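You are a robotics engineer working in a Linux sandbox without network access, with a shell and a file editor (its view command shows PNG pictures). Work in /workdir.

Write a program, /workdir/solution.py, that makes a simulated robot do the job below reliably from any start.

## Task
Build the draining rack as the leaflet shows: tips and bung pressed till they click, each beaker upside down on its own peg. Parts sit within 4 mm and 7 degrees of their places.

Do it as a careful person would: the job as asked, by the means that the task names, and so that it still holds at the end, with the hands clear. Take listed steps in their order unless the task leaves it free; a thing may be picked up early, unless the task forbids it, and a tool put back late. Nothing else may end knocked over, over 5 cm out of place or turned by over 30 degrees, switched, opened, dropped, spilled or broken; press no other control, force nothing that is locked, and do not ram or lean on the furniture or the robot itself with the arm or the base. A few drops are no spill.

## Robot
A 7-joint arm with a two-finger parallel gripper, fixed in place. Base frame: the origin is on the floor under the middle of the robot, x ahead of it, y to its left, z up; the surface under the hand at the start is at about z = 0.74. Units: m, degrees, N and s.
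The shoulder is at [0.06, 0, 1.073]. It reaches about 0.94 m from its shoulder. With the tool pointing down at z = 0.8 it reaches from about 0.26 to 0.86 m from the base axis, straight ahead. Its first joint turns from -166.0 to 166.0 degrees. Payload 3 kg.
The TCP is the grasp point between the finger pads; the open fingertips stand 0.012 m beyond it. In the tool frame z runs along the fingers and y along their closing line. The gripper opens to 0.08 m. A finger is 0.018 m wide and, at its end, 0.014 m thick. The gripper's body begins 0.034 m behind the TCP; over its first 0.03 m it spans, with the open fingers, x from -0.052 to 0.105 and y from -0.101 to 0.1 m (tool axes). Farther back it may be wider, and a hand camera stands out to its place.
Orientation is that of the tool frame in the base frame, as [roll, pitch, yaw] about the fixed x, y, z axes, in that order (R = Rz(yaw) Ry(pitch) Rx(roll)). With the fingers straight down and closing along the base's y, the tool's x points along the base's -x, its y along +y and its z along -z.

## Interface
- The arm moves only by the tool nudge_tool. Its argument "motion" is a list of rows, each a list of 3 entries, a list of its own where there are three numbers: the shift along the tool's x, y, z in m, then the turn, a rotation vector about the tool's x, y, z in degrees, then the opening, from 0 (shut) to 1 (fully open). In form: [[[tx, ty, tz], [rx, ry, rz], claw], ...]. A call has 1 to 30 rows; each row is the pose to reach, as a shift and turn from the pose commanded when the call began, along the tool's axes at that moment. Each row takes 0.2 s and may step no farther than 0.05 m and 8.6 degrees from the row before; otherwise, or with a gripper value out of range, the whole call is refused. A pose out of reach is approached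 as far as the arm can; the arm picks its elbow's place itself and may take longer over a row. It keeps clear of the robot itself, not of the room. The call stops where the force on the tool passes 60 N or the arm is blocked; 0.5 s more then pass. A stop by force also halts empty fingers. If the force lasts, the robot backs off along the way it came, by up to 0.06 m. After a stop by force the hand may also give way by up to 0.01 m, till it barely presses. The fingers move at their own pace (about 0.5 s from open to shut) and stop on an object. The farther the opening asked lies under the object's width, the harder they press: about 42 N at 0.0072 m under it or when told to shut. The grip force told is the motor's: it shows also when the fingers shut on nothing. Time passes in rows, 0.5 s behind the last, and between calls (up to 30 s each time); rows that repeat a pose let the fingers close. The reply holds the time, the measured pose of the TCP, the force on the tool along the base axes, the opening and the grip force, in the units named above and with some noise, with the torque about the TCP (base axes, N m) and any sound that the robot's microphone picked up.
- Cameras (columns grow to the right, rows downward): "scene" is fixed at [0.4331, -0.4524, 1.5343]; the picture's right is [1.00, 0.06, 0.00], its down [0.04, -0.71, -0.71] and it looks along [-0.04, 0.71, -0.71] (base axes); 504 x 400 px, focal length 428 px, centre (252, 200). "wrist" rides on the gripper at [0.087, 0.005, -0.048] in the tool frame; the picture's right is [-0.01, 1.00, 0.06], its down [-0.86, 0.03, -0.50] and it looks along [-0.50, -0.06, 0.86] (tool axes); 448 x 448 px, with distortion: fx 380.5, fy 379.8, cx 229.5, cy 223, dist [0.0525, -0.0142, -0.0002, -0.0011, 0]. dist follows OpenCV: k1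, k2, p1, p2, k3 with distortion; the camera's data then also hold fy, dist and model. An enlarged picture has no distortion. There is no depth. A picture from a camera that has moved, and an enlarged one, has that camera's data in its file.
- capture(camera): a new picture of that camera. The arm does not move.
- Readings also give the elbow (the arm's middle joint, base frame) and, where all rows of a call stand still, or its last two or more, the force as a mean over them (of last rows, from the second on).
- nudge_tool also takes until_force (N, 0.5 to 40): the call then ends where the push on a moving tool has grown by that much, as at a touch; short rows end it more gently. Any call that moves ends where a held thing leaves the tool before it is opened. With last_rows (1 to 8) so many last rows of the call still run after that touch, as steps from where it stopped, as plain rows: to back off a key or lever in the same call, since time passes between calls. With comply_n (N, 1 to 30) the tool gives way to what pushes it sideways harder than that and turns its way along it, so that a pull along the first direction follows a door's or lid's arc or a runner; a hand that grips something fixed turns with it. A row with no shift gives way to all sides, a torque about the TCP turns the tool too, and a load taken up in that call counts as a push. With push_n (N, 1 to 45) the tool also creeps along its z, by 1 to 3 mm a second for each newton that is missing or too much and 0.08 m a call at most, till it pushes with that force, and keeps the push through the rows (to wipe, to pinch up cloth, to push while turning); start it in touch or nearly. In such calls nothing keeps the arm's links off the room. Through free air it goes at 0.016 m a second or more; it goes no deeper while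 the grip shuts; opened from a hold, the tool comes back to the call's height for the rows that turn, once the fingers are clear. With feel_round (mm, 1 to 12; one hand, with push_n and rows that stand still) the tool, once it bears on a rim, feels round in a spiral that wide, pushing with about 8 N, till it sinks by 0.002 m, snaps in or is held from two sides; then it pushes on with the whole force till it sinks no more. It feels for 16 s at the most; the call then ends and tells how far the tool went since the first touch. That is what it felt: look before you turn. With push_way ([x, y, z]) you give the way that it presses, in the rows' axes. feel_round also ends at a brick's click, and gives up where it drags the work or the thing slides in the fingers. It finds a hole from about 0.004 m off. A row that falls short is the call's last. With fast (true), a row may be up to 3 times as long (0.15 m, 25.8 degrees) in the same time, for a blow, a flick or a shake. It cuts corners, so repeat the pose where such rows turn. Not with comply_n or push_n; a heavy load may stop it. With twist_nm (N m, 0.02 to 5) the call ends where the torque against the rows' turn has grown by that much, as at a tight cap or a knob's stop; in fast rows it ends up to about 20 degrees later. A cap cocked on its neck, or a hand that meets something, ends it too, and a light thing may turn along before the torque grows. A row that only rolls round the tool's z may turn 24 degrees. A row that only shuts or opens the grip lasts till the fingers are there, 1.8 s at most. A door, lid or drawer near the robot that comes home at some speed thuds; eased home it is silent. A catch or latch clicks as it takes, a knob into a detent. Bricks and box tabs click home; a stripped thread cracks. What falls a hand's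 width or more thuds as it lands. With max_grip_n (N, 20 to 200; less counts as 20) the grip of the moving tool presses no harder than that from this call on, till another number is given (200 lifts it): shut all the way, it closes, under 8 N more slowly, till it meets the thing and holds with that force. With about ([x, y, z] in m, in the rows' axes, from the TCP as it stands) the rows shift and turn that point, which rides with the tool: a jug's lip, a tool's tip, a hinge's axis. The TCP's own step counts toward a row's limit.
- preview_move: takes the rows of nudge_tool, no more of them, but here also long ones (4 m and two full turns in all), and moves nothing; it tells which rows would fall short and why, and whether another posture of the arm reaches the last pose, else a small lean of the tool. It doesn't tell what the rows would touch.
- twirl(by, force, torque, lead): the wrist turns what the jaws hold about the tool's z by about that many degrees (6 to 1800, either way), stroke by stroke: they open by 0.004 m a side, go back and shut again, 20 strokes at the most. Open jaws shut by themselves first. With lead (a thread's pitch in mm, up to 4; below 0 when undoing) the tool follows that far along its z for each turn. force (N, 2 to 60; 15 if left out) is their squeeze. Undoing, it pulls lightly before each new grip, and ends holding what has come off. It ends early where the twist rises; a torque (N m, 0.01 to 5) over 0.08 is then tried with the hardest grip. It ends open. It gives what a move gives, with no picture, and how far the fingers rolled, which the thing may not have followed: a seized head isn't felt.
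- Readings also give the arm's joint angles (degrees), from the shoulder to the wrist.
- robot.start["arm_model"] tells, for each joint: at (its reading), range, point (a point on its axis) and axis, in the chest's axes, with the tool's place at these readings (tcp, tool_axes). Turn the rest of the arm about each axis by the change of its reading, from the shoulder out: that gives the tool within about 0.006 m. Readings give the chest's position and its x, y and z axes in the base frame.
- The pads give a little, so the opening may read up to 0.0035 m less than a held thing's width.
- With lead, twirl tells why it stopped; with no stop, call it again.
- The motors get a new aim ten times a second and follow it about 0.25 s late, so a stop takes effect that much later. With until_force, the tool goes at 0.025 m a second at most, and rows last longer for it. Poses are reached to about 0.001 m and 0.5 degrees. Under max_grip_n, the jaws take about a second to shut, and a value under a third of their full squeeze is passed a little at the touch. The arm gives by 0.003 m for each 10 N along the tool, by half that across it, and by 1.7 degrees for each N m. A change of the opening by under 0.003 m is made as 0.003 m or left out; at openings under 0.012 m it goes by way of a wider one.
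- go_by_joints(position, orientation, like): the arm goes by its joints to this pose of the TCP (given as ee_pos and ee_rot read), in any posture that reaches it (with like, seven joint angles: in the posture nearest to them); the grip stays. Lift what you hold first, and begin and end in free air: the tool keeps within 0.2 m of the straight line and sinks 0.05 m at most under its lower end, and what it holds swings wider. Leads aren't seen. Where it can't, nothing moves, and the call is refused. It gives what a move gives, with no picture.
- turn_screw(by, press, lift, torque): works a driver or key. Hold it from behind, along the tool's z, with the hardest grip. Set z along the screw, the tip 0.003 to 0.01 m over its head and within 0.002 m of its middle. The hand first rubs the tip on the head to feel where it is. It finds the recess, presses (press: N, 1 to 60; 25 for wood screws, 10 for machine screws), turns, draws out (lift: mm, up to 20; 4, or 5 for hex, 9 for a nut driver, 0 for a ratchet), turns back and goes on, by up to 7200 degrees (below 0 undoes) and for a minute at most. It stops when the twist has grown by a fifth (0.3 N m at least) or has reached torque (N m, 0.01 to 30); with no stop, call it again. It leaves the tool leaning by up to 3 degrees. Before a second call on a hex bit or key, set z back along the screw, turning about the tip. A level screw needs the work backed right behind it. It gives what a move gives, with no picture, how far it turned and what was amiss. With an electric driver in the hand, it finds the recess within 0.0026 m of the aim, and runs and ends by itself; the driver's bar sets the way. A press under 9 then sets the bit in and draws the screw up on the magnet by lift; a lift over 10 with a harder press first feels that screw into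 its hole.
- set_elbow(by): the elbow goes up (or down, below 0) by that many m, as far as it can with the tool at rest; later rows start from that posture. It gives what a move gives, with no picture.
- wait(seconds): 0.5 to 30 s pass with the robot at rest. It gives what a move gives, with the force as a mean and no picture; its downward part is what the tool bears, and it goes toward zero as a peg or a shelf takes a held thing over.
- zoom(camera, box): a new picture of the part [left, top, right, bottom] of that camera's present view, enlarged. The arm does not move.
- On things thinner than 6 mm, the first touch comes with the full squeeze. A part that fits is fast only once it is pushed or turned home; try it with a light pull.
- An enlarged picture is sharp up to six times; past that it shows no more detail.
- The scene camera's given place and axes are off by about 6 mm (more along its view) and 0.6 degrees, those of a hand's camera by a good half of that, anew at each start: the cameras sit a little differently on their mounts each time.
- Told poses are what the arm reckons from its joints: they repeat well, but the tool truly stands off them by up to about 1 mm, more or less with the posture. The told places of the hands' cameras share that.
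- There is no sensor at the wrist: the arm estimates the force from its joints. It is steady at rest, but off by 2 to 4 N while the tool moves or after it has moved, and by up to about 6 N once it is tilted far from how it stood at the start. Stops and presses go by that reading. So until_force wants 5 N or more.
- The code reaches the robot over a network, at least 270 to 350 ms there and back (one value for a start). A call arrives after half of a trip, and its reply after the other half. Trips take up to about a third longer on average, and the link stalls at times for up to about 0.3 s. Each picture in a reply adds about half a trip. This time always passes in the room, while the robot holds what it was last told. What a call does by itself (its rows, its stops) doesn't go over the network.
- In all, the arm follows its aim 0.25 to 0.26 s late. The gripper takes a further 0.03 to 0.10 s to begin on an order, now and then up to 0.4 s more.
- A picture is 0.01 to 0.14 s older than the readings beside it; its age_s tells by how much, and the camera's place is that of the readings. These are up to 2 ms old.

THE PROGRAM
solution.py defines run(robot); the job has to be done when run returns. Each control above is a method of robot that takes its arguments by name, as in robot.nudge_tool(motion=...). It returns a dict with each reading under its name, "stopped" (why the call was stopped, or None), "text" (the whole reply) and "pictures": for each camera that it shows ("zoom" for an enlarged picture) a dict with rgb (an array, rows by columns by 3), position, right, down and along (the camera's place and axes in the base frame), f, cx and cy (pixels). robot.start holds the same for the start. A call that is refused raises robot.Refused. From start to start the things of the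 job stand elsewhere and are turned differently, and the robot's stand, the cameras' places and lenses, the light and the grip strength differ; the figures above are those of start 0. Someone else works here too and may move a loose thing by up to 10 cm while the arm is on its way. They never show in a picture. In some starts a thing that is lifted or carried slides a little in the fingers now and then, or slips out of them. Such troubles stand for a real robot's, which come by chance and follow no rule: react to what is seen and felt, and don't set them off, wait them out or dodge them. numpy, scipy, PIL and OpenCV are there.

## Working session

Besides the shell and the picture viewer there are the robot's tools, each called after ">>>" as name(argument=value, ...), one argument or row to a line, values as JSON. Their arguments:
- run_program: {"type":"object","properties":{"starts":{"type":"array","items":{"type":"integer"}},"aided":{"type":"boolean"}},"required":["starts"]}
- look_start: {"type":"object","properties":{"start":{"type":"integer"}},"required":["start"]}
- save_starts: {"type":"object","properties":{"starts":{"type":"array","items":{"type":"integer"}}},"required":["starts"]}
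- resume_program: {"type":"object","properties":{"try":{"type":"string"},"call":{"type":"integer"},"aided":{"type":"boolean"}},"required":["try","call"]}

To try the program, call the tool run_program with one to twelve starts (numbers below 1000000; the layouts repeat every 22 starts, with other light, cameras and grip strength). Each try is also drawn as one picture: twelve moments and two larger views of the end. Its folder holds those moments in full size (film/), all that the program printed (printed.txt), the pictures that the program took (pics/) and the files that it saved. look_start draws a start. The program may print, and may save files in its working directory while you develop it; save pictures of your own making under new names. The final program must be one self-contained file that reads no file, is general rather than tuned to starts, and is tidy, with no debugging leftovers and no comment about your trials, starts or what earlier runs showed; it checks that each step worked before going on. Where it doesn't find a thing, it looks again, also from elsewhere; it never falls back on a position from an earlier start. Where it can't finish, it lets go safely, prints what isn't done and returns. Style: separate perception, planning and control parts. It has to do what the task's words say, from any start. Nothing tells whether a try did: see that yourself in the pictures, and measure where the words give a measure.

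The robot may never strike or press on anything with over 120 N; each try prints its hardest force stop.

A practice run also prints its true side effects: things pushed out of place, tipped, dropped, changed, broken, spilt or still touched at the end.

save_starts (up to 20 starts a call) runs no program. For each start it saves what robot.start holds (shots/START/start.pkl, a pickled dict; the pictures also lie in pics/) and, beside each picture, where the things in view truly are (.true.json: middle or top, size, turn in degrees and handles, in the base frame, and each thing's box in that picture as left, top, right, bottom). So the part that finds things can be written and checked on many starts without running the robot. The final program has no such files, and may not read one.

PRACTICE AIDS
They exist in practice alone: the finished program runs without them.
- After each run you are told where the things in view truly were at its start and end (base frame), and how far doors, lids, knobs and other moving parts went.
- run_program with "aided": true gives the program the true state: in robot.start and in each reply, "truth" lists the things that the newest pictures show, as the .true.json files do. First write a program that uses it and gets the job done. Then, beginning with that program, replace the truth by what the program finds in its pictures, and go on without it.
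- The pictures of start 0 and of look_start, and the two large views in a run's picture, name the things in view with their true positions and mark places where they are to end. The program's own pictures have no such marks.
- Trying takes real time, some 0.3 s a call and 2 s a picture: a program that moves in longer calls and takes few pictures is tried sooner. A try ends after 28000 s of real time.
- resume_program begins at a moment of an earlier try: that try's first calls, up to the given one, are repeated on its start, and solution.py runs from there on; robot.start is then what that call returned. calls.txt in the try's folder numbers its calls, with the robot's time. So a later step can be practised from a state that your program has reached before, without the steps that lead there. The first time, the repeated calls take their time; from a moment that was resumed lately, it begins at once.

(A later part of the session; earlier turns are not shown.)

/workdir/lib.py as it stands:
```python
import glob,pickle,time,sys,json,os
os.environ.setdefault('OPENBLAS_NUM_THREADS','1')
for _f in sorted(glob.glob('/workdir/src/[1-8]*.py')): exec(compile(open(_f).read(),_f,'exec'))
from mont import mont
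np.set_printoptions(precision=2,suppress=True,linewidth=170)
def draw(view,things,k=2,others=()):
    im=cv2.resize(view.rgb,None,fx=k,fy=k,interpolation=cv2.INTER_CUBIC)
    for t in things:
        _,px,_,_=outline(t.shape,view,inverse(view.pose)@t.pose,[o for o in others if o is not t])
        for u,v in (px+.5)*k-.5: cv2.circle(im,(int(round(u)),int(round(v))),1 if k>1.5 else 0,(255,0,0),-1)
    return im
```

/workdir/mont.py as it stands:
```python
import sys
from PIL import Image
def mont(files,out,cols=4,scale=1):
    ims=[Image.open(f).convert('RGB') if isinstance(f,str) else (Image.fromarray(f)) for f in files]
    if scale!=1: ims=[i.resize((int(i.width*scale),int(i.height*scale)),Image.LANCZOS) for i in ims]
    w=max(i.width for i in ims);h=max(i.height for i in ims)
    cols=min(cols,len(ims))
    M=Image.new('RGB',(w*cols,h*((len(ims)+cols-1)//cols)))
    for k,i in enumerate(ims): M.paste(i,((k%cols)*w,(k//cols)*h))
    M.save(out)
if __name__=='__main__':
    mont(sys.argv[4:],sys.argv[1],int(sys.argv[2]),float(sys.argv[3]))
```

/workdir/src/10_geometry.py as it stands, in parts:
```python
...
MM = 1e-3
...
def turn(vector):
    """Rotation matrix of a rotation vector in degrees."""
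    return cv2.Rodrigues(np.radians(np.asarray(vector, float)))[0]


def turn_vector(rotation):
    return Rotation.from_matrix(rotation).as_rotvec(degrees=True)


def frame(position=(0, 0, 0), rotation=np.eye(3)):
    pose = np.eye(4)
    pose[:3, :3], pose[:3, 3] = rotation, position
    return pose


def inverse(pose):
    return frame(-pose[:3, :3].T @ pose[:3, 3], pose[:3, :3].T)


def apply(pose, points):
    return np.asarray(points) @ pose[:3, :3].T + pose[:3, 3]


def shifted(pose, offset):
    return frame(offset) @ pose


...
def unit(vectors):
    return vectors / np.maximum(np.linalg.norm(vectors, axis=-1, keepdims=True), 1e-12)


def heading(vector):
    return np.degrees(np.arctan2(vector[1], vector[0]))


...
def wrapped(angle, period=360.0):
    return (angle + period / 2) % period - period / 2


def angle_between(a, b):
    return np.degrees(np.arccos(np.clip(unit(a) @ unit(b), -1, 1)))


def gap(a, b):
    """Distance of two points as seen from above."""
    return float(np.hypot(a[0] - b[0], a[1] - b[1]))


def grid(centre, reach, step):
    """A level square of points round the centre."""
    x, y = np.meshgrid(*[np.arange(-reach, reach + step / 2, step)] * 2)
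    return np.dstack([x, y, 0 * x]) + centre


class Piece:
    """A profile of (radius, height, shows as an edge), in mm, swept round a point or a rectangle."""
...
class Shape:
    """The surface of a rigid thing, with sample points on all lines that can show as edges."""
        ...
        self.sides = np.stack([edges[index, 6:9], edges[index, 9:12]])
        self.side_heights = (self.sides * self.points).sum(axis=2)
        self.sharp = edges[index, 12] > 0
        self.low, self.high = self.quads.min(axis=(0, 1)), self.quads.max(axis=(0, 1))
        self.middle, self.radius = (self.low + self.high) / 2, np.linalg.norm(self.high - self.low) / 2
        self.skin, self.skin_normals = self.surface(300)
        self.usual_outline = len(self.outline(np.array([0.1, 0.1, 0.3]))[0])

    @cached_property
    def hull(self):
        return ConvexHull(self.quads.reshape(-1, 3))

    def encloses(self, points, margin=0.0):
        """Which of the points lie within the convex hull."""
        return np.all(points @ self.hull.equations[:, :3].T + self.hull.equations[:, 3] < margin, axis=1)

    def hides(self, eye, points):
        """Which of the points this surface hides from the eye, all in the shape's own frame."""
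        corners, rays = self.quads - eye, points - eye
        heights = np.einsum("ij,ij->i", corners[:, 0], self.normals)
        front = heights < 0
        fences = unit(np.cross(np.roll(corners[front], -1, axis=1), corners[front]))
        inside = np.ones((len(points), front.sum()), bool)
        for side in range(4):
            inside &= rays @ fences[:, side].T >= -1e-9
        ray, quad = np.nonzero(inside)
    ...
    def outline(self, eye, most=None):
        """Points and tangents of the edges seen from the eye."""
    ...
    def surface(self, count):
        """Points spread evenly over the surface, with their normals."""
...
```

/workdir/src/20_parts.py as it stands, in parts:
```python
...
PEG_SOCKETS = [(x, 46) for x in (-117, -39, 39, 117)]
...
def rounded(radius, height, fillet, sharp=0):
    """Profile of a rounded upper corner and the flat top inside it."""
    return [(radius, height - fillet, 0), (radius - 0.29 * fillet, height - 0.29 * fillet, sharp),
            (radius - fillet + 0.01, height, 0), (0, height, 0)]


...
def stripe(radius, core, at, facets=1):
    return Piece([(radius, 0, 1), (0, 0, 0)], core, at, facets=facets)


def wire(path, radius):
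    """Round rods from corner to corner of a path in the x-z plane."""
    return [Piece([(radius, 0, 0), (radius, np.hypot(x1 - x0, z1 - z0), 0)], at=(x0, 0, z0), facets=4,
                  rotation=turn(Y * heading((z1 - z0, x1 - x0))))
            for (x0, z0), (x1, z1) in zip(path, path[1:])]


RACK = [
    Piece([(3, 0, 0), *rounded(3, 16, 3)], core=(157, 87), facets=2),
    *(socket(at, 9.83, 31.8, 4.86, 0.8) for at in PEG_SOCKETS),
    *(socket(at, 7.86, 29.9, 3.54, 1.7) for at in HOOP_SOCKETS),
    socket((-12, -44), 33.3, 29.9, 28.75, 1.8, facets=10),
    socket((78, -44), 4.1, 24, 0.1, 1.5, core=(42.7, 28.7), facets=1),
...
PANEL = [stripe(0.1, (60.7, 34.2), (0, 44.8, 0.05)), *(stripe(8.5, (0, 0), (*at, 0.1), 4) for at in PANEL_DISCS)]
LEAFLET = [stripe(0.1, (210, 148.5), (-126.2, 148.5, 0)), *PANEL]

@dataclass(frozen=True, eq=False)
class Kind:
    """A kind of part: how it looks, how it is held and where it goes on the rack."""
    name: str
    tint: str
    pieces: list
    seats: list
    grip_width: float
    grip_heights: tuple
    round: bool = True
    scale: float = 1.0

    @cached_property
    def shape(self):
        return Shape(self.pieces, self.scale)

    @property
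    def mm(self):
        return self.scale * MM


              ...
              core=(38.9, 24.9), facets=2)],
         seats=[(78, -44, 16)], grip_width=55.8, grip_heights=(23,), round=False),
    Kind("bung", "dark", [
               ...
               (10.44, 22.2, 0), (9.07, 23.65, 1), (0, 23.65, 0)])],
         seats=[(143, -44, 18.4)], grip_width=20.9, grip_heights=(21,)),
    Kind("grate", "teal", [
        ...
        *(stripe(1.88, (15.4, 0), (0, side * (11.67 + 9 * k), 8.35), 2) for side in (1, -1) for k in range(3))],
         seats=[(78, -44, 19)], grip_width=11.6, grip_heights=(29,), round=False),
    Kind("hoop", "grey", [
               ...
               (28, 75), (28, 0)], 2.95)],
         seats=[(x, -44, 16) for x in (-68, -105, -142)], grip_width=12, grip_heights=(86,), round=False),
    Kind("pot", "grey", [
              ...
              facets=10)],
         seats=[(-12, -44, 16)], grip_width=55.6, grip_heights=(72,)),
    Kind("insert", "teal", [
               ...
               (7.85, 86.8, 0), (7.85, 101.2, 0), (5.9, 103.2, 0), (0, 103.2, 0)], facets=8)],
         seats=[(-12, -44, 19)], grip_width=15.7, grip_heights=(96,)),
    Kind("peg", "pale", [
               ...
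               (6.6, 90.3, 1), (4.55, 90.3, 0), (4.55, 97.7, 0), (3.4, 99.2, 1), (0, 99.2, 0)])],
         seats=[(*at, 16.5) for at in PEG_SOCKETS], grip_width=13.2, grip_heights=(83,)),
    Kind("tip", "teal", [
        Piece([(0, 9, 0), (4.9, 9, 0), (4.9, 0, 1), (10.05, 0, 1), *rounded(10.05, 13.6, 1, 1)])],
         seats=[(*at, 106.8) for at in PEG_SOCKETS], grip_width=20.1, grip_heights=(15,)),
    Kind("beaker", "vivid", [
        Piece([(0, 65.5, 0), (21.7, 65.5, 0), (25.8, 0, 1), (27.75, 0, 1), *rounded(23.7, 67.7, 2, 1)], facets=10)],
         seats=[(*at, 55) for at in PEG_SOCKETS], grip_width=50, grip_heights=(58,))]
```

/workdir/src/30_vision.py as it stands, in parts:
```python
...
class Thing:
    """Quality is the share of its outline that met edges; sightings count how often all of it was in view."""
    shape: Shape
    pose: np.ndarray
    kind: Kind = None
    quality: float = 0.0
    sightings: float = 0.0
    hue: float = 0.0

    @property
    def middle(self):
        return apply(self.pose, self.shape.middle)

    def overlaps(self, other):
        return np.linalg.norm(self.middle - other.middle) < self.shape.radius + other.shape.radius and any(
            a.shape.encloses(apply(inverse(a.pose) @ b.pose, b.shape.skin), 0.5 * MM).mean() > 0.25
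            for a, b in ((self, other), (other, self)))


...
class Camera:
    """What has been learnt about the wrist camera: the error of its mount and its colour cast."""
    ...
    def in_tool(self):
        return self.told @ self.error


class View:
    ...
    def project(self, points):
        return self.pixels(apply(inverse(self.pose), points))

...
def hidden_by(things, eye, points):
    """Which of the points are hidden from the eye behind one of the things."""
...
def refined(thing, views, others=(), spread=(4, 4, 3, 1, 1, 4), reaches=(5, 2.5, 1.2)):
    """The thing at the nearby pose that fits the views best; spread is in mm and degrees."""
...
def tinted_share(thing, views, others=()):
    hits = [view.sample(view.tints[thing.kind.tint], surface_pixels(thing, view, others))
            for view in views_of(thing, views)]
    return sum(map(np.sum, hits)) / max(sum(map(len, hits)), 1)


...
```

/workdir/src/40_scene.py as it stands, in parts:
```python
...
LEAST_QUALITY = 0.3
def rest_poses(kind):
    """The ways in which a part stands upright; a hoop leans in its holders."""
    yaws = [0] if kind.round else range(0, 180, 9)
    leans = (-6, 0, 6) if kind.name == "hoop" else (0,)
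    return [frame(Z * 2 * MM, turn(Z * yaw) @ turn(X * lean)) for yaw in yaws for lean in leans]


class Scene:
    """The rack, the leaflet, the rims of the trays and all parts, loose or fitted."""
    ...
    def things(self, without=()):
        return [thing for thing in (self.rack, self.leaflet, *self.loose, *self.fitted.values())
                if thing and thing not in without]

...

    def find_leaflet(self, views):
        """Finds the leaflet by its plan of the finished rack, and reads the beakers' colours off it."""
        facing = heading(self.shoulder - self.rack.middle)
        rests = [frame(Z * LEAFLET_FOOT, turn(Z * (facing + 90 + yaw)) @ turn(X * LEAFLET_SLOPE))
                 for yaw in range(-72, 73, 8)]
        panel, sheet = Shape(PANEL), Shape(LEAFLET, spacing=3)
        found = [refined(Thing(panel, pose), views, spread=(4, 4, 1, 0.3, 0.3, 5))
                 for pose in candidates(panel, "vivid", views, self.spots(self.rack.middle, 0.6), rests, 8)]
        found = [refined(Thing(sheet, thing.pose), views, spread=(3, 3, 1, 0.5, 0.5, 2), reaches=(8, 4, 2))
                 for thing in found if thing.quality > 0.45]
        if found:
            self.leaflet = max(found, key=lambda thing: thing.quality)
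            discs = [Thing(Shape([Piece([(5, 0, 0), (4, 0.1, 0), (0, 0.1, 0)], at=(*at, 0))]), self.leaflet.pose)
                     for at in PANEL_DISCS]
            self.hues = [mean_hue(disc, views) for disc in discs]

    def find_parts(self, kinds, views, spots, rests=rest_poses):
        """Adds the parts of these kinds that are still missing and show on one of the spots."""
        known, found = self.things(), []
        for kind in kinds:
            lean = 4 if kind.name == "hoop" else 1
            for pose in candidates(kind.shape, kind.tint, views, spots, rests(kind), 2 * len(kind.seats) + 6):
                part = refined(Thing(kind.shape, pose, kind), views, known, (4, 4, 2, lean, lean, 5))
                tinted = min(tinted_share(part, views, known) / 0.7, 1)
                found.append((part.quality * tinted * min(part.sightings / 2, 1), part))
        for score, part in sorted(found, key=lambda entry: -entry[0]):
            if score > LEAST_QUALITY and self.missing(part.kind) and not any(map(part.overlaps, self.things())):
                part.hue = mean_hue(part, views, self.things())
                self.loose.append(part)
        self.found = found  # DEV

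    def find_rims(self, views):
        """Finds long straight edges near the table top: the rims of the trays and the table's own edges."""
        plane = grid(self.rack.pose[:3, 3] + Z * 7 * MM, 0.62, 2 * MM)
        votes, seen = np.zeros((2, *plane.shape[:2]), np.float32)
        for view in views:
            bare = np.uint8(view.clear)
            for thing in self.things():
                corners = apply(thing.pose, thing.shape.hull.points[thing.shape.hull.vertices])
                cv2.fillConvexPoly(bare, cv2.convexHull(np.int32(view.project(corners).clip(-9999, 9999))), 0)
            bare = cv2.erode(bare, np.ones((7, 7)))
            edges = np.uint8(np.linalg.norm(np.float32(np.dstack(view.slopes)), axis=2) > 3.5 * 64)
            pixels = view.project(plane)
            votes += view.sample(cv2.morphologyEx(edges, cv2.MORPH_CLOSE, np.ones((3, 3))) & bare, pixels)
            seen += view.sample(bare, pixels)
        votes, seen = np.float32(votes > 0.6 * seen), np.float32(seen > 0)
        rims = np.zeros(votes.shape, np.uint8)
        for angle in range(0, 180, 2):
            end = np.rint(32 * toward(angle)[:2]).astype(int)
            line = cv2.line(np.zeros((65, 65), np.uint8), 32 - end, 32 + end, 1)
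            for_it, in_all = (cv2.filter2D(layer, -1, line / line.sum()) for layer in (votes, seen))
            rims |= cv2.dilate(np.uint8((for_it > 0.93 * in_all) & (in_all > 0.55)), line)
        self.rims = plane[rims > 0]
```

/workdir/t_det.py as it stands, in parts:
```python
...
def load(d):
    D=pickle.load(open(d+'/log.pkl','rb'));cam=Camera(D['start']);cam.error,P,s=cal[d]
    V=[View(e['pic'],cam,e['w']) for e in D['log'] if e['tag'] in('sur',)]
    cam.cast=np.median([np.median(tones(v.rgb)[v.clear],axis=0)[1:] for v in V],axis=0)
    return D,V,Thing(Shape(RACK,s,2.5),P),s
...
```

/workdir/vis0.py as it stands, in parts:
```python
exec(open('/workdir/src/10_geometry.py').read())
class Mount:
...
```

```bash
cd /workdir && python3 - <<'E'
s=open('src/10_geometry.py').read()
s=s.replace('''    def encloses(''','''    @cached_property
    def corners(self):
        return self.hull.points[self.hull.vertices]

    @cached_property
    def cloud(self):
        """Surface points about a millimetre apart."""
        return np.float32(self.surface(min(int(2 * self.hull.area / MM ** 2), 150000))[0])

    def encloses(''')
s=s.replace('''def grid(''','''def between(a, b, share):
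    return frame(a[:3, 3] + share * (b - a)[:3, 3], a[:3, :3] @ turn(share * turn_vector(a[:3, :3].T @ b[:3, :3])))


def difference(a, b):
    """Distance and angle between two poses."""
    return np.linalg.norm((a - b)[:3, 3]), np.linalg.norm(turn_vector(a[:3, :3].T @ b[:3, :3]))


def grid(''')
open('src/10_geometry.py','w').write(s)
s=open('src/20_parts.py').read()
s=s.replace("    round: bool = True\n","    round: bool = True\n    seat_yaw: float = 0\n    squeeze: float = 200\n    clicks: bool = False\n")
s=s.replace("    seats: list\n","    seats: list\n    depth: float\n")
s=s.replace("grip_width=55.8, grip_heights=(23,), round=False","depth=8, grip_width=55.8, grip_heights=(24, 27), round=False, squeeze=25")
s=s.replace("grip_width=20.9, grip_heights=(21,)","depth=6.3, grip_width=20.9, grip_heights=(22, 25, 28), clicks=True")
s=s.replace("grip_width=11.6, grip_heights=(29,)","depth=21, grip_width=11.6, grip_heights=(29, 36)")
s=s.replace("grip_width=12, grip_heights=(86,), round=False","depth=14, grip_width=12, grip_heights=(85, 90, 94),\n         round=False, seat_yaw=90")
s=s.replace("grip_width=55.6, grip_heights=(72,)","depth=14, grip_width=55.6, grip_heights=(72, 78), squeeze=25")
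s=s.replace("grip_width=15.7, grip_heights=(96,)","depth=77, grip_width=15.7, grip_heights=(96, 101)")
s=s.replace("grip_width=13.2, grip_heights=(83,)","depth=15.3, grip_width=13.2, grip_heights=(83, 90)")
s=s.replace("grip_width=20.1, grip_heights=(15,)","depth=9, grip_width=20.1, grip_heights=(15, 17.5, 20),\n         clicks=True")
s=s.replace("grip_width=50, grip_heights=(58,)","depth=65.5, grip_width=50, grip_heights=(58, 66), squeeze=20")
open('src/20_parts.py','w').write(s)
s=open('src/30_vision.py').read()
s=s.replace('''    def overlaps(''','''    @property
    def corners(self):
        return apply(self.pose, self.shape.corners)

    def overlaps(''')
open('src/30_vision.py','w').write(s)
s=open('src/40_scene.py').read()
s=s.replace('''                corners = apply(thing.pose, thing.shape.hull.points[thing.shape.hull.vertices])
''','').replace("view.project(corners)","view.project(thing.corners)")
s=s.replace('''            lean = 4 if kind.name == "hoop" else 1
''','').replace("(4, 4, 2, lean, lean, 5))","(4, 4, 2, 4, 4, 5), (6, 4, 2.5, 1.2))")
s=s.replace('''        self.rims = plane[rims > 0]
''','''        inset = cv2.GaussianBlur(np.float32(rims), (0, 0), 2.0)
        self.rims = plane[(inset > 0.3) & (inset > 0.93 * cv2.dilate(inset, np.ones((3, 3))))]
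''')
s=s.replace('''    def find_leaflet(''','''    def seat(self, kind, number):
        return self.rack.pose @ frame(np.array(kind.seats[number]) * kind.mm, turn(Z * kind.seat_yaw))

    def update(self, thing, views, **options):
        """Fits the thing to the views again; tells whether it is still about where it was."""
        fresh = refined(thing, views, self.things(), **options)
        there = fresh.quality > LEAST_QUALITY and tinted_share(fresh, views, self.things([thing])) > 0.4
        if there:
            thing.pose = fresh.pose
        return there

    def find_leaflet(''')
open('src/40_scene.py','w').write(s)
E
cat > src/50_planning.py <<'E'
# ======================================================================================
# Planning
# ======================================================================================

FULL_OPENING = 80 * MM
PLAY = 9 * MM


def tool_rotation(yaw, pitch=0.0):
    """Fingers down and the camera looking along the yaw; a pitch swings the fingers toward the camera."""
    return turn(Z * yaw) @ np.diag([-1.0, 1.0, -1.0]) @ turn(Y * pitch)


def box_points(low, high, spacing):
    axes = [np.linspace(a, b, int(np.ceil((b - a) / spacing)) + 1) for a, b in zip(low, high)]
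    points = np.stack(np.meshgrid(*axes), axis=-1).reshape(-1, 3)
    return points[np.any((points == low) | (points == high), axis=1)] * MM


FINGER = np.vstack([box_points((-9, 0, -12), (9, 14, 12), 2), box_points((-11, 5, -34), (11, 27, -10), 3)])
HAND = np.vstack([box_points((-22, -102, -58), (22, 102, -34), 5), box_points((-33, -104, -105), (33, 104, -58), 7),
                  box_points((-53, -18, -85), (-22, 18, -38), 5), box_points((22, -26, -90), (116, 32, -33), 5),
                  box_points((-50, -50, -250), (50, 50, -105), 14)])


def finger_points(opening):
    finger = FINGER + Y * opening / 2
    return np.vstack([finger, finger * (1, -1, 1)])


class Kinematics:
    def __init__(self, start):
        model = start["arm_model"]
        chest = frame(start["chest position"], np.array(start["chest axes"]).T)
        self.rest, self.limits = np.array(model["at"]), np.array(model["range"])
        self.points = apply(chest, model["point"])
        self.axes = unit(np.array(model["axis"]) @ chest[:3, :3].T)
        self.tool = chest @ frame(model["tcp"], Rotation.from_matrix(np.array(model["tool_axes"]).T).as_matrix())
        self.shoulder = self.points[0]

    def forward(self, joints):
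        """The tool's pose, and a point and the direction of each joint's axis."""
        pose, lines = np.eye(4), []
        for point, axis, angle in zip(self.points, self.axes, joints - self.rest):
            lines.append((apply(pose, point), pose[:3, :3] @ axis))
            rotation = turn(axis * angle)
            pose = pose @ frame(point - rotation @ point, rotation)
        return pose @ self.tool, np.array(lines)

    def solve(self, pose):
        """Joint angles for the pose with the elbow up and well inside all limits, or None."""
        bearing = heading(pose[:3, 3] - self.shoulder)
        joints = np.array([bearing, 20, 0, 100, 0, 60, wrapped(bearing + 135 - heading(pose[:3, 1])) - 45])
        for _ in range(20):
            tool, lines = self.forward(joints)
            error = np.r_[(pose - tool)[:3, 3], 0.2 * cv2.Rodrigues(pose[:3, :3] @ tool[:3, :3].T)[0].ravel()]
            if np.linalg.norm(error) < 1e-4:
                joints[6] = wrapped(joints[6] + 45) - 45
                inside = np.all((joints > self.limits[:, 0] + 10) & (joints < self.limits[:, 1] - 10))
                return joints if inside and joints[3] > 45 and joints[5] > 10 else None
            slopes = np.c_[np.cross(lines[:, 1], tool[:3, 3] - lines[:, 0]), 0.2 * lines[:, 1]].T
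            slopes[:, 2] = 0
            step = np.degrees(slopes.T @ np.linalg.solve(slopes @ slopes.T + 1e-5 * np.eye(6), error))
            joints = joints + step * min(1, 25 / np.abs(step).max())
        return None


class Relief:
    """Height maps of the things round a place, grown by each of some margins (mm)."""

    def __init__(self, things, floor, centre, reach=0.25, step=1, margins=(1, 2, 3, 5, 8, 12, 17)):
        self.corner, self.step, self.margins = centre[:2] - reach, step * MM, margins
        self.size = int(2 * reach / self.step)
        heights = np.full((self.size, self.size), floor, np.float32)
        for thing in things:
            if gap(thing.middle, centre) < 1.5 * reach + thing.shape.radius:
                points = apply(thing.pose, thing.shape.cloud)
                np.maximum.at(heights, self.cells(points), np.float32(points[:, 2]))
        heights[[0, -1]] = heights[:, [0, -1]] = floor
        discs = [np.uint8(np.linalg.norm(grid(np.zeros(3), m // step, 1), axis=2) < m // step + 0.5) for m in margins]
        self.layers = [cv2.dilate(heights, disc) + margin * MM for disc, margin in zip(discs, margins)]

    def cells(self, points):
        return tuple(np.clip((points[:, :2] - self.corner) / self.step, 0, self.size - 1).astype(int).T)

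    def room(self, points):
        """The widest margin by which the points clear everything, also on their way straight up."""
        cells = self.cells(points)
        return max((m for m, layer in zip(self.margins, self.layers) if np.all(points[:, 2] > layer[cells])), default=0)


@dataclass
class Transfer:
    """How to move a part: the tool's pose in the part's frame, and the part's pose at the end."""
    part: Thing
    grip: np.ndarray
    width: float
    goal: np.ndarray
    cost: float


class Planner:
    def __init__(self, kinematics, camera, scene):
        self.kinematics, self.camera, self.scene = kinematics, camera, scene

    def overview(self, margin, without=()):
        return Relief(self.scene.things(without), self.scene.level + 15 * MM, self.scene.rack.middle, 0.8, 5, (margin,))

    def route(self, start, goal, body, margin):
        """Poses from above the start to above the goal along which the body's points keep the margin."""
        relief, shoulder = self.overview(margin), self.kinematics.shoulder

        def moved(pose, height, reach):
            outward = (pose[:3, 3] - shoulder) * (1, 1, 0)
            return shifted(pose, Z * max(height - pose[2, 3], 0) - unit(outward) * max(gap(outward, 0 * Z) - reach, 0))

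        def clear(poses):
            return all(relief.room(apply(pose, body)) for pose in poses)

        lowest = min(start[2, 3], goal[2, 3])
        options = itertools.product(np.arange(0, 0.46, 0.015), (1.0, 0.7, 0.6, 0.5))
        for rise, reach in sorted(options, key=lambda option: option[0] - 0.2 * option[1]):
            corners = [moved(pose, lowest + rise, r) for pose, r in ((start, 1), (start, reach), (goal, reach), (goal, 1))]
            if not clear(corners):
                continue
            corners = corners[:1] + [b for a, b in zip(corners, corners[1:]) if not np.allclose(a, b)]
            joints = [self.kinematics.solve(pose, 0.0) for pose in corners]
            if any(angles is None for angles in joints):
                continue
            legs = [[self.kinematics.forward(angles)[0] for angles in np.linspace(a, b, int(np.abs(b - a).max() / 2) + 2)]
                    for a, b in zip(joints, joints[1:])]
            if all(map(clear, legs)):
                return legs
        return None

    def viewpoint(self, thing, unlike, distances=(0.26, 0.33, 0.42)):
        """A free pose that shows as much as possible of the thing, from another side than the given pose does."""
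        relief, others = self.overview(30), self.scene.things([thing])
        body = np.vstack([HAND, finger_points(FULL_OPENING)])
        old_way = thing.middle - (unlike @ self.camera.in_tool)[:3, 3]
        options = []
        for yaw, tilt, distance in itertools.product(range(0, 360, 20), (10, 25, 38), distances):
            pose = looking_at(self.camera, thing.middle, yaw, tilt, distance)
            if relief.room(apply(pose, body)):
                eye = (pose @ self.camera.in_tool)[:3, 3]
                points = apply(thing.pose, thing.shape.outline(apply(inverse(thing.pose), eye), 30)[0])
                spread = min(angle_between(old_way, thing.middle - eye), 45) / 45
                turning = difference(pose, unlike)[1] / 360
                options.append((1.5 * hidden_by(others, eye, points).mean() - spread + turning + 2 * distance, pose))
        options.sort(key=lambda option: option[0])
        return next((pose for _, pose in options if self.kinematics.solve(pose) is not None), None)

    def crowding(self, tool, opening, relief, floor):
        """A cost for how little room the hand has in this pose."""
        fingers = apply(tool, finger_points(opening))
        if fingers[:, 2].min() < floor + 1.5 * MM:
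            return np.inf
        hand = apply(tool, HAND)
        finger_room = relief.room(fingers)
        hand_room = min(relief.room(hand), (hand[:, 2].min() - self.scene.level) / MM - 10)
        if finger_room < 1 or hand_room < 3:
            return np.inf
        cost = 6 * max(1 - finger_room / 8, 0) ** 2 + 8 * max(1 - hand_room / 17, 0) ** 2
        low = fingers[fingers[:, 2] < self.scene.level + 12 * MM, :2]
        rims = self.scene.rims[np.abs(self.scene.rims - tool[:3, 3]).max(axis=1) < 0.07, :2]
        if len(low) and len(rims):
            cost += 0.3 * np.exp(-(cKDTree(low).query(rims)[0] / (3 * MM)) ** 2).sum()
        return cost

    def best_spin(self, kind, pose, grip, opening, relief, floor, rise, like=None):
        """Of the part's equivalent poses the one in which the grip is easiest, and its cost."""
        options = []
        for spin in range(0, 360, 10 if kind.round else 180):
            spun = pose @ frame(rotation=turn(Z * spin))
            tool = spun @ grip
            slant = angle_between(tool[:3, 2], -Z)
            if slant < 75 and abs(tool[2, 1]) < 0.35:
                easiest = tool_rotation(heading(tool[:3, 3] - self.kinematics.shoulder) + 45)
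                turning = difference(tool, frame(rotation=easiest) if like is None else like)[1]
                options.append((self.crowding(tool, opening, relief, floor) + (slant / 30) ** 2 + turning / 300, spun))
        for cost, spun in sorted(options, key=lambda option: option[0]):
            if cost < np.inf and all(self.kinematics.solve(shifted(spun @ grip, Z * up)) is not None for up in (0, rise)):
                return cost, spun
        return np.inf, None

    def transfer(self, part, goal, like=None, without=()):
        """The easiest way to take the part where it is and to set it down at the goal, or None."""
        kind, others = part.kind, self.scene.things([part, *without])
        here, there = (Relief(others, 0, pose[:3, 3]) for pose in (part.pose, goal))
        floor, width = part.corners[:, 2].min(), kind.grip_width * kind.mm
        best = Transfer(part, None, width, goal, np.inf)
        for (rank, height), pitch in itertools.product(enumerate(kind.grip_heights), (0, 10, -10, 20, -20, 30, -30, 40)):
            grip, cost = frame(Z * height * kind.mm, tool_rotation(0, pitch)), rank + abs(pitch) / 20
            if cost + 2 * (pitch / 30) ** 2 >= best.cost:
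                continue
            taking, start = self.best_spin(kind, part.pose, grip, width + PLAY, here, floor, 0.13, like)
            if cost + taking < best.cost:
                setting, end = self.best_spin(kind, goal, grip, width + PLAY, there, self.scene.level, 0.1)
                if cost + taking + setting < best.cost:
                    best = Transfer(part, inverse(part.pose) @ start @ grip, width, end @ inverse(start) @ part.pose,
                                    cost + taking + setting)
        return best if best.cost < np.inf else None


def looking_at(camera, target, yaw, tilt, distance):
    """The tool pose in which the camera sees the target along the yaw, tilted up from straight down."""
    position, way = camera.in_tool[:3, 3], camera.in_tool[:3, 2]
    rotation = tool_rotation(yaw, heading((way[2], -way[0])) - tilt)
    return frame(target - rotation @ (position + distance * way), rotation)
E
sed -i 's/    def solve(self, pose):/    def solve(self, pose, reserve=6.0):/; s/self.limits\[:, 0\] + 10) \& (joints < self.limits\[:, 1\] - 10))/self.limits[:, 0] + 5 + reserve) \& (joints < self.limits[:, 1] - 5 - reserve))/; s/joints\[3\] > 45 and joints\[5\] > 10/joints[3] > 39 + reserve and joints[5] > 5 + reserve/' src/50_planning.py
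cat > t_plan.py <<'E'
from lib import *
cal=pickle.load(open('cals2.pkl','rb'))
def load_scene(d):
    D=pickle.load(open(d+'/log.pkl','rb'));cam=Camera(D['start']);cam.error,P,s=cal[d];K=Kinematics(D['start'])
    S=Scene(Thing(Shape(RACK,s,2.5),P),s,K.shoulder);Q=pickle.load(open(d+'/scene.pkl','rb'))
    S.leaflet=Thing(Shape(LEAFLET,spacing=3),Q['leaflet']);S.rims=Q['rims'];S.hues=Q['hues']
    S.loose=[Thing(S.kinds[n].shape,p,S.kinds[n],hue=h) for n,p,h in Q['things']]
    return S,Planner(K,cam,S),K
if __name__=='__main__':
  for d in sys.argv[1:]:
    S,P,K=load_scene(d);o=[];t=time.time()
    for k in S.kinds.values():
        o.append(k.name)
        for n in range(len(k.seats)):
            ps=[p for p in S.loose if p.kind is k]
            T=[x for p in ps if (x:=P.transfer(p,S.seat(k,n)))]
            if not T: o.append('NONE');p=ps[0];S.loose.remove(p)
            else:
                x=min(T,key=lambda x:x.cost);p=x.part;pit=angle_between(x.grip[:3,2],-Z)
                v=P.viewpoint(p,shifted(p.pose@x.grip,Z*.05));S.loose.remove(p)
                body=np.vstack([HAND,finger_points(x.width),apply(inverse(x.grip),k.shape.skin)])
                r=P.route(shifted(p.pose@x.grip,Z*.03),shifted(x.goal@x.grip,Z*(k.depth*MM+.015)),body,20)
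                o.append('%.1f'%x.cost+('p%.0f'%pit if pit>1 else '')+('V!' if v is None else '')+('R!' if r is None else '^%.0f'%((r[0][0]@inverse(x.grip))[2,3]*100-S.level*100)+'+'*(len(r)-1)))
            p.pose=S.seat(k,n);S.fitted[k.name,n]=p
    print(d[5:],'%.0fs'%(time.time()-t),*o)
E
python3 t_scene.py runs/006* runs/007_start1* > /tmp/o1 & python3 t_scene.py runs/007_start[2-9] >/tmp/o2; wait; grep -h dish /tmp/o1 /tmp/o2 | grep -E '!!!|\([5-9]\)|\([0-9][0-9]+\)'; python3 t_plan.py runs/006* runs/007_start1* > /tmp/o1 & python3 t_plan.py runs/007_start[2-9] >/tmp/o2; wait; cat /tmp/o1 /tmp/o2
```

```text
    dish 0.65>0.42(1) bung 0.80>0.00(-1) grate 0.78>0.00(1) hoop 0.52>0.51(1) pot 0.42>0.15(2) insert 0.47>0.00(8) peg 0.51>0.25(1) tip 0.70>0.00(-1) beaker 0.63>0.08(2)
006_start0 19s dish 11.6p30^11 bung 2.3^6 grate 9.1p10^12 hoop 1.2^8 2.2^14 2.2^14 pot 0.1^14 insert 0.9^12 peg 0.1^12 0.2^12 0.0^6 0.0^6 tip 1.1^14 1.1^15 4.1p10^15 6.0p10^15 beaker 0.0^15 0.0^15 0.0^15 3.9p30^15+
006_start13 12s dish NONE bung 2.1^6 grate 4.4^6 hoop 1.1^12 2.2^6 2.2^6 pot 0.1^14 insert 0.9^12 peg 0.0^14 0.1^6+ 0.1^12 0.0^6 tip 0.9^15 1.1^15 1.2^15 11.1p30^15 beaker 0.0^15 0.0^15 0.1^15 0.8p10^15
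007_start1 14s dish 6.0^12 bung 7.4p20^6 grate NONE hoop 1.1^8 3.5^14 2.6^14 pot 9.2p40^15 insert 0.9^12 peg 0.1^12 0.0^12 0.1^12 0.0^6 tip 0.9^14 0.9^15 1.1^14 3.9p20^14 beaker 0.0^14 0.1^14 0.8p10^14 0.9p10^14
007_start10 12s dish 2.1^12 bung NONE grate NONE hoop 1.2^12 2.2^14 2.2^14 pot 0.1^14 insert 0.9^14 peg 0.1^14 0.0^14 0.1^14 0.0^6 tip 1.1^14 2.1^15 2.3^15 2.7p10^15 beaker 0.0^15 0.1^15 0.8p10^15 1.2^15
007_start11 13s dish 4.3^12 bung 4.2p10^6 grate 5.9^12 hoop 1.1^6 3.4^12 2.6^12 pot 0.4^12 insert 0.9^12 peg 0.0^12 0.0^11 0.1^8 0.9p10^6 tip 1.0^14 1.0^14 2.7^14 11.6p30^14 beaker 0.0^14 0.0^14 0.0^14 0.1^14
007_start12 11s dish 7.5^12 bung 2.3^11 grate 8.9p10^12 hoop 1.2^8 3.5^14 2.7^14 pot 0.1^14 insert 0.9^12 peg 0.1^13 0.0^12 0.1^6 0.0^6 tip 0.9^14 0.9^14 1.0^14 1.7^14 beaker 0.0^14 0.0^15 0.5^15 0.8p10^15
007_start14 16s dish 2.8^11 bung 5.3p10^6 grate 3.5^12 hoop 1.1^12 2.1^6 2.1^6 pot 0.1^14 insert 0.9^14 peg 0.0^7 0.1^12 0.2^13 0.0^12 tip 0.9^15 0.9^15 1.1^15 2.1^15 beaker 0.0^15 0.0^15 0.0^15 NONE
007_start2 20s dish 2.8^11 bung 2.9^6 grate 4.7^6 hoop 1.1^12 2.1^6 2.1^6 pot 0.1^13 insert 0.9^14 peg 0.0^12 0.1^12 0.0^12 0.0^11 tip 6.4^14 8.0p30^15 NONE NONE beaker 0.0^15 0.0^15 0.4^15 7.0p40^15
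007_start3 12s dish NONE bung 2.9^6 grate 6.0^11 hoop 1.1^8 3.4^12 2.6^12 pot 0.2^12 insert 0.9^12 peg 0.1^6 0.0^6 0.1^6 0.0^6 tip 1.1^13 1.4^13 2.6^14 6.7p10^14 beaker 0.0^14 0.0^14 0.0^14 0.8p10^15
007_start5 19s dish 2.4^12 bung NONE grate 4.8^12 hoop 1.1^8 2.1^14 2.1^14 pot 0.2^14 insert 0.9^12 peg 0.2^12 0.1^12 0.1^6 0.0^6 tip 0.9^14 2.6p10^15 3.3p10^15 12.5p30^15 beaker 0.0^15 0.0^15 0.4^15 4.9p30^21
007_start6 12s dish NONE bung 2.9p10^6 grate 4.6^6 hoop 1.0^6 3.4^6 2.5^12 pot 0.2^14 insert 0.9^12 peg 0.0^12 0.0^12 0.1^12 0.0^12 tip 2.0^14 2.9^14 11.9p40^15 NONE beaker 0.0^14 0.0^14 0.0^14 1.1p10^15
007_start7 16s dish NONE bung 3.5p10^8 grate NONE hoop 1.4^6 3.6^12 2.7^12 pot 0.0^13 insert 0.9^12 peg 0.0^6 0.1^11 0.1^6 0.0^6 tip 0.9^14 3.1^14 7.4p20^14 NONE beaker 0.0^14 0.0^14 0.1^14 2.1p20^18
007_start8 18s dish 17.1p40^9 bung 2.0^6 grate NONE hoop 0.5^8 2.9^12 2.9^12 pot 0.0^12 insert 0.9^13 peg 0.0^12 0.0^12 0.1^6 0.0^6 tip 3.3^14 3.9p10^14 8.7p30^14 9.9^14 beaker 0.0^14 0.1^14 0.5^14 0.8p10^14
007_start9 13s dish 3.0^12 bung 7.1^6 grate 6.4p10^12 hoop 1.0^14 2.1^14 2.1^14 pot 0.2^14 insert 0.8^12 peg 0.0^6 0.1^11 0.2^14 0.0^6 tip 1.0^15 1.1^15 3.9p10^15 4.9p10^15 beaker 0.0^15 0.0^15 0.1^15 0.8p10^15
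```

```bash
cd /workdir && python3 - <<'E'
s=open('src/20_parts.py').read()
a=s.index('@dataclass(frozen=True, eq=False)')
s=s[:a]+'''DISH = [Piece([(0, 0, 0), (1.5, 0, 0), (3, 1.8, 0), (3, 24.1, 1), (0.4, 24.1, 1), (0.4, 3, 0), (0, 3, 0)],
              core=(38.9, 24.9), facets=2)]
BUNG = [Piece([(0, 0, 0), (3.6, 0, 0), (5.1, 1.5, 0), (5.1, 6.3, 0), (8.9, 6.3, 0), (10.44, 7.8, 0),
               (10.44, 22.2, 0), (9.07, 23.65, 1), (0, 23.65, 0)])]
GRATE = [
    Piece([(0, 0, 0), (0.01, 0, 0), (1, 1, 0), *rounded(1, 7.7, 1, 1)], core=(36.6, 22.3), facets=1),
    Piece([(2.5, 7.7, 0), *rounded(2.5, 36, 2.5)], core=(3.3, 10), facets=2),
    *(stripe(1.88, (0, 15.4), (side * (11.67 + 9 * k), 0, 8.35), 2) for side in (1, -1) for k in range(3))]
HOOP = [
    Piece([(0, 78.9, 0), (0.01, 78.9, 0), (1.8, 79.6, 0), (2.5, 81.4, 0), *rounded(2.5, 91.9, 2.5)],
          core=(3.5, 12.5), facets=2),
    *wire([(-28, 0), (-28, 75), (-26.3, 80.6), (-22.6, 83.9), (-18, 85), (18, 85), (22.6, 83.9), (26.3, 80.6),
           (28, 75), (28, 0)], 2.95)]
POT = [Piece([(0, 0, 0), (26, 0, 0), (27.8, 1.8, 0), (27.8, 79.7, 1), (25.9, 79.7, 1), (25.9, 3, 0), (0, 3, 0)],
             facets=10)]
INSERT = [Piece([(0, 0, 0), (22, 0, 0), (23.8, 2, 0), (23.8, 7.1, 1), (3.8, 7.1, 0), (3.8, 84.8, 0), (5.85, 84.8, 0),
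                 (7.85, 86.8, 0), (7.85, 101.2, 0), (5.9, 103.2, 0), (0, 103.2, 0)], facets=8)]
PEG = [Piece([(0, 0, 0), (3, 0, 0), (4.5, 1.5, 0), (4.5, 15.3, 0), (9.47, 15.3, 0), (9.47, 18.7, 0), (6.6, 21, 0),
              (6.6, 90.3, 1), (4.55, 90.3, 0), (4.55, 97.7, 0), (3.4, 99.2, 1), (0, 99.2, 0)])]
TIP = [Piece([(0, 9, 0), (4.9, 9, 0), (4.9, 0, 1), (10.05, 0, 1), *rounded(10.05, 13.6, 1, 1)])]
BEAKER = [Piece([(0, 65.5, 0), (21.7, 65.5, 0), (25.8, 0, 1), (27.75, 0, 1), *rounded(23.7, 67.7, 2, 1)], facets=10)]


@dataclass(frozen=True)
class Hold:
    """Where the TCP goes on a part, the width between the pads, and the turn of their closing line from y."""
    at: tuple
    width: float
    yaw: float = 0
    cost: float = 0


@dataclass(frozen=True, eq=False)
class Kind:
    """A kind of part: how it looks, where its seats on the rack are, how deep it goes in, and how it is held."""
    name: str
    tint: str
    pieces: list
    seats: list
    depth: float
    holds: list
    round: bool = True
    squeeze: float = 200
    clicks: bool = False
    scale: float = 1.0

    @cached_property
    def shape(self):
        return Shape(self.pieces, self.scale)

    @property
    def mm(self):
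        return self.scale * MM


PARTS = [
    Kind("dish", "pale", DISH, [(78, -44, 16)], 8,
         [*(Hold((x, 0, 25), 55.8, 0, abs(x) / 20) for x in (0, 14, 28)),
          *(Hold((40.6, y, 25), 2.6, 90, 2 + abs(y) / 20) for y in (0, -12, 12)),
          *(Hold((x, 26.6, 25), 2.6, 0, 2 + abs(x) / 20) for x in (0, -26, 26))], round=False, squeeze=25),
    Kind("bung", "dark", BUNG, [(143, -44, 18.4)], 6.3,
         [Hold((0, 0, 23), 20.9), Hold((0, 0, 27), 20.9, cost=2)], clicks=True),
    Kind("grate", "teal", GRATE, [(78, -44, 19)], 21,
         [Hold((0, 0, 36), 11.6, 90), Hold((0, 0, 37), 25, 0, 1), Hold((0, 7, 38), 11.6, 90, 2),
          Hold((0, 0, 40), 11.6, 90, 2), Hold((4, 0, 40), 25, 0, 3)], round=False),
    Kind("hoop", "grey", HOOP, [(x, -44, 16) for x in (-68, -105, -142)], 14,
         [Hold((0, 0, 86), 12, 90), Hold((0, 0, 92), 12, 90, 1)], round=False),
    Kind("pot", "grey", POT, [(-12, -44, 16)], 14,
         [Hold((0, 0, 72), 55.6), Hold((0, 0, 78), 55.6, cost=1), Hold((5, 0, 74), 55.6, cost=4)], squeeze=25),
    Kind("insert", "teal", INSERT, [(-12, -44, 19)], 77,
         [Hold((0, 0, 96), 15.7), Hold((0, 0, 101), 15.7, cost=1)]),
    Kind("peg", "pale", PEG, [(*at, 16.5) for at in PEG_SOCKETS], 15.3,
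         [Hold((0, 0, 83), 13.2), Hold((0, 0, 90), 13.2, cost=1)]),
    Kind("tip", "teal", TIP, [(*at, 106.8) for at in PEG_SOCKETS], 9,
         [Hold((0, 0, 15), 20.1), Hold((0, 0, 17.5), 20.1, cost=1), Hold((0, 0, 20), 20.1, cost=3)], clicks=True),
    Kind("beaker", "vivid", BEAKER, [(*at, 55) for at in PEG_SOCKETS], 65.5,
         [Hold((0, 0, 58), 50), Hold((0, 0, 66), 49, cost=1), Hold((5, 0, 64), 49, cost=4)], squeeze=20)]
'''
s=s.replace('a path in the x-z plane','a path in the y-z plane').replace('np.hypot(x1 - x0, z1 - z0), 0)], at=(x0, 0, z0)','np.hypot(y1 - y0, z1 - z0), 0)], at=(0, y0, z0)').replace('turn(Y * heading((z1 - z0, x1 - x0)))','turn(-X * heading((z1 - z0, y1 - y0)))').replace('for (x0, z0), (x1, z1) in','for (y0, z0), (y1, z1) in').replace("*PANEL]\n\n\nDISH","*PANEL]\nDISH")
open('src/20_parts.py','w').write(s)
s=open('src/40_scene.py').read()
s=s.replace("turn(X * lean))","turn(Y * lean))")
open('src/40_scene.py','w').write(s)
s=open('src/50_planning.py').read()
a=s.index("        floor, width = part.corners");b=s.index("        return best if best.cost")
s=s[:a]+'''        floor, best = part.corners[:, 2].min(), Transfer(part, None, 0, goal, np.inf)
        pitches = (0, 10, -10, 20, -20, 30, -30, 40, 47)
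        for pitch, hold, flip in itertools.product(pitches, kind.holds, (0, 180)):
            grip = frame(np.array(hold.at) * kind.mm, tool_rotation(hold.yaw + flip, pitch))
            width, cost = hold.width * kind.mm, hold.cost + abs(pitch) / 20
            if cost + (pitch / 30) ** 2 >= best.cost or (flip and not any(hold.at[:2])):
                continue
            taking, start = self.best_spin(kind, part.pose, grip, width + PLAY, here, floor, 0.13, like)
            if cost + taking < best.cost:
                setting, end = self.best_spin(kind, goal, grip, width + PLAY, there, self.scene.level, 0.1)
                if cost + taking + setting < best.cost:
                    best = Transfer(part, inverse(part.pose) @ start @ grip, width, end @ inverse(start) @ part.pose,
                                    cost + taking + setting)
'''+s[b:]
open('src/50_planning.py','w').write(s)
E
sed -i "s/o.append('%.1f'%x.cost+/o.append('%.1f'%x.cost+('w%.0f'%(x.width*1000) if not k.round and k.name!='hoop' else '')+/; s/else '^%.0f'%((r\[0\]\[0\]@inverse(x.grip))\[2,3\]\*100-S.level\*100)+/else /" t_plan.py
python3 t_scene.py runs/006* runs/007_start1* > /tmp/o1 & python3 t_scene.py runs/007_start[2-9] >/tmp/o2; wait; grep -h dish /tmp/o1 /tmp/o2 | grep -E '!!!|\([5-9]\)|\([0-9][0-9]+\)'; python3 t_plan.py runs/006* runs/007_start1* > /tmp/o1 & python3 t_plan.py runs/007_start[2-9] >/tmp/o2; wait; cat /tmp/o1 /tmp/o2;  python3 mont.py pics/a.png 3 0.68 /tmp/m_{7,10,1,6,3,8}.png
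```

```text
    dish 0.65>0.42(1) bung 0.80>0.00(-1) grate 0.78>0.00(1) hoop 0.52>0.26(1) pot 0.42>0.15(2) insert 0.47>0.00(8) peg 0.51>0.25(1) tip 0.70>0.00(-1) beaker 0.63>0.08(2)Traceback (most recent call last):
  File "/workdir/t_plan.py", line 16, in <module>
    T=[x for p in ps if (x:=P.transfer(p,S.seat(k,n)))]
                                         ~~~~~~^^^^^
  File "/workdir/src/40_scene.py", line 38, in seat
    return self.rack.pose @ frame(np.array(kind.seats[number]) * kind.mm, turn(Z * kind.seat_yaw))
                                                                                   ^^^^^^^^^^^^^
AttributeError: 'Kind' object has no attribute 'seat_yaw'
Traceback (most recent call last):
  File "/workdir/t_plan.py", line 16, in <module>
    T=[x for p in ps if (x:=P.transfer(p,S.seat(k,n)))]
                                         ~~~~~~^^^^^
  File "/workdir/src/40_scene.py", line 38, in seat
    return self.rack.pose @ frame(np.array(kind.seats[number]) * kind.mm, turn(Z * kind.seat_yaw))
                                                                                   ^^^^^^^^^^^^^
AttributeError: 'Kind' object has no attribute 'seat_yaw'
```

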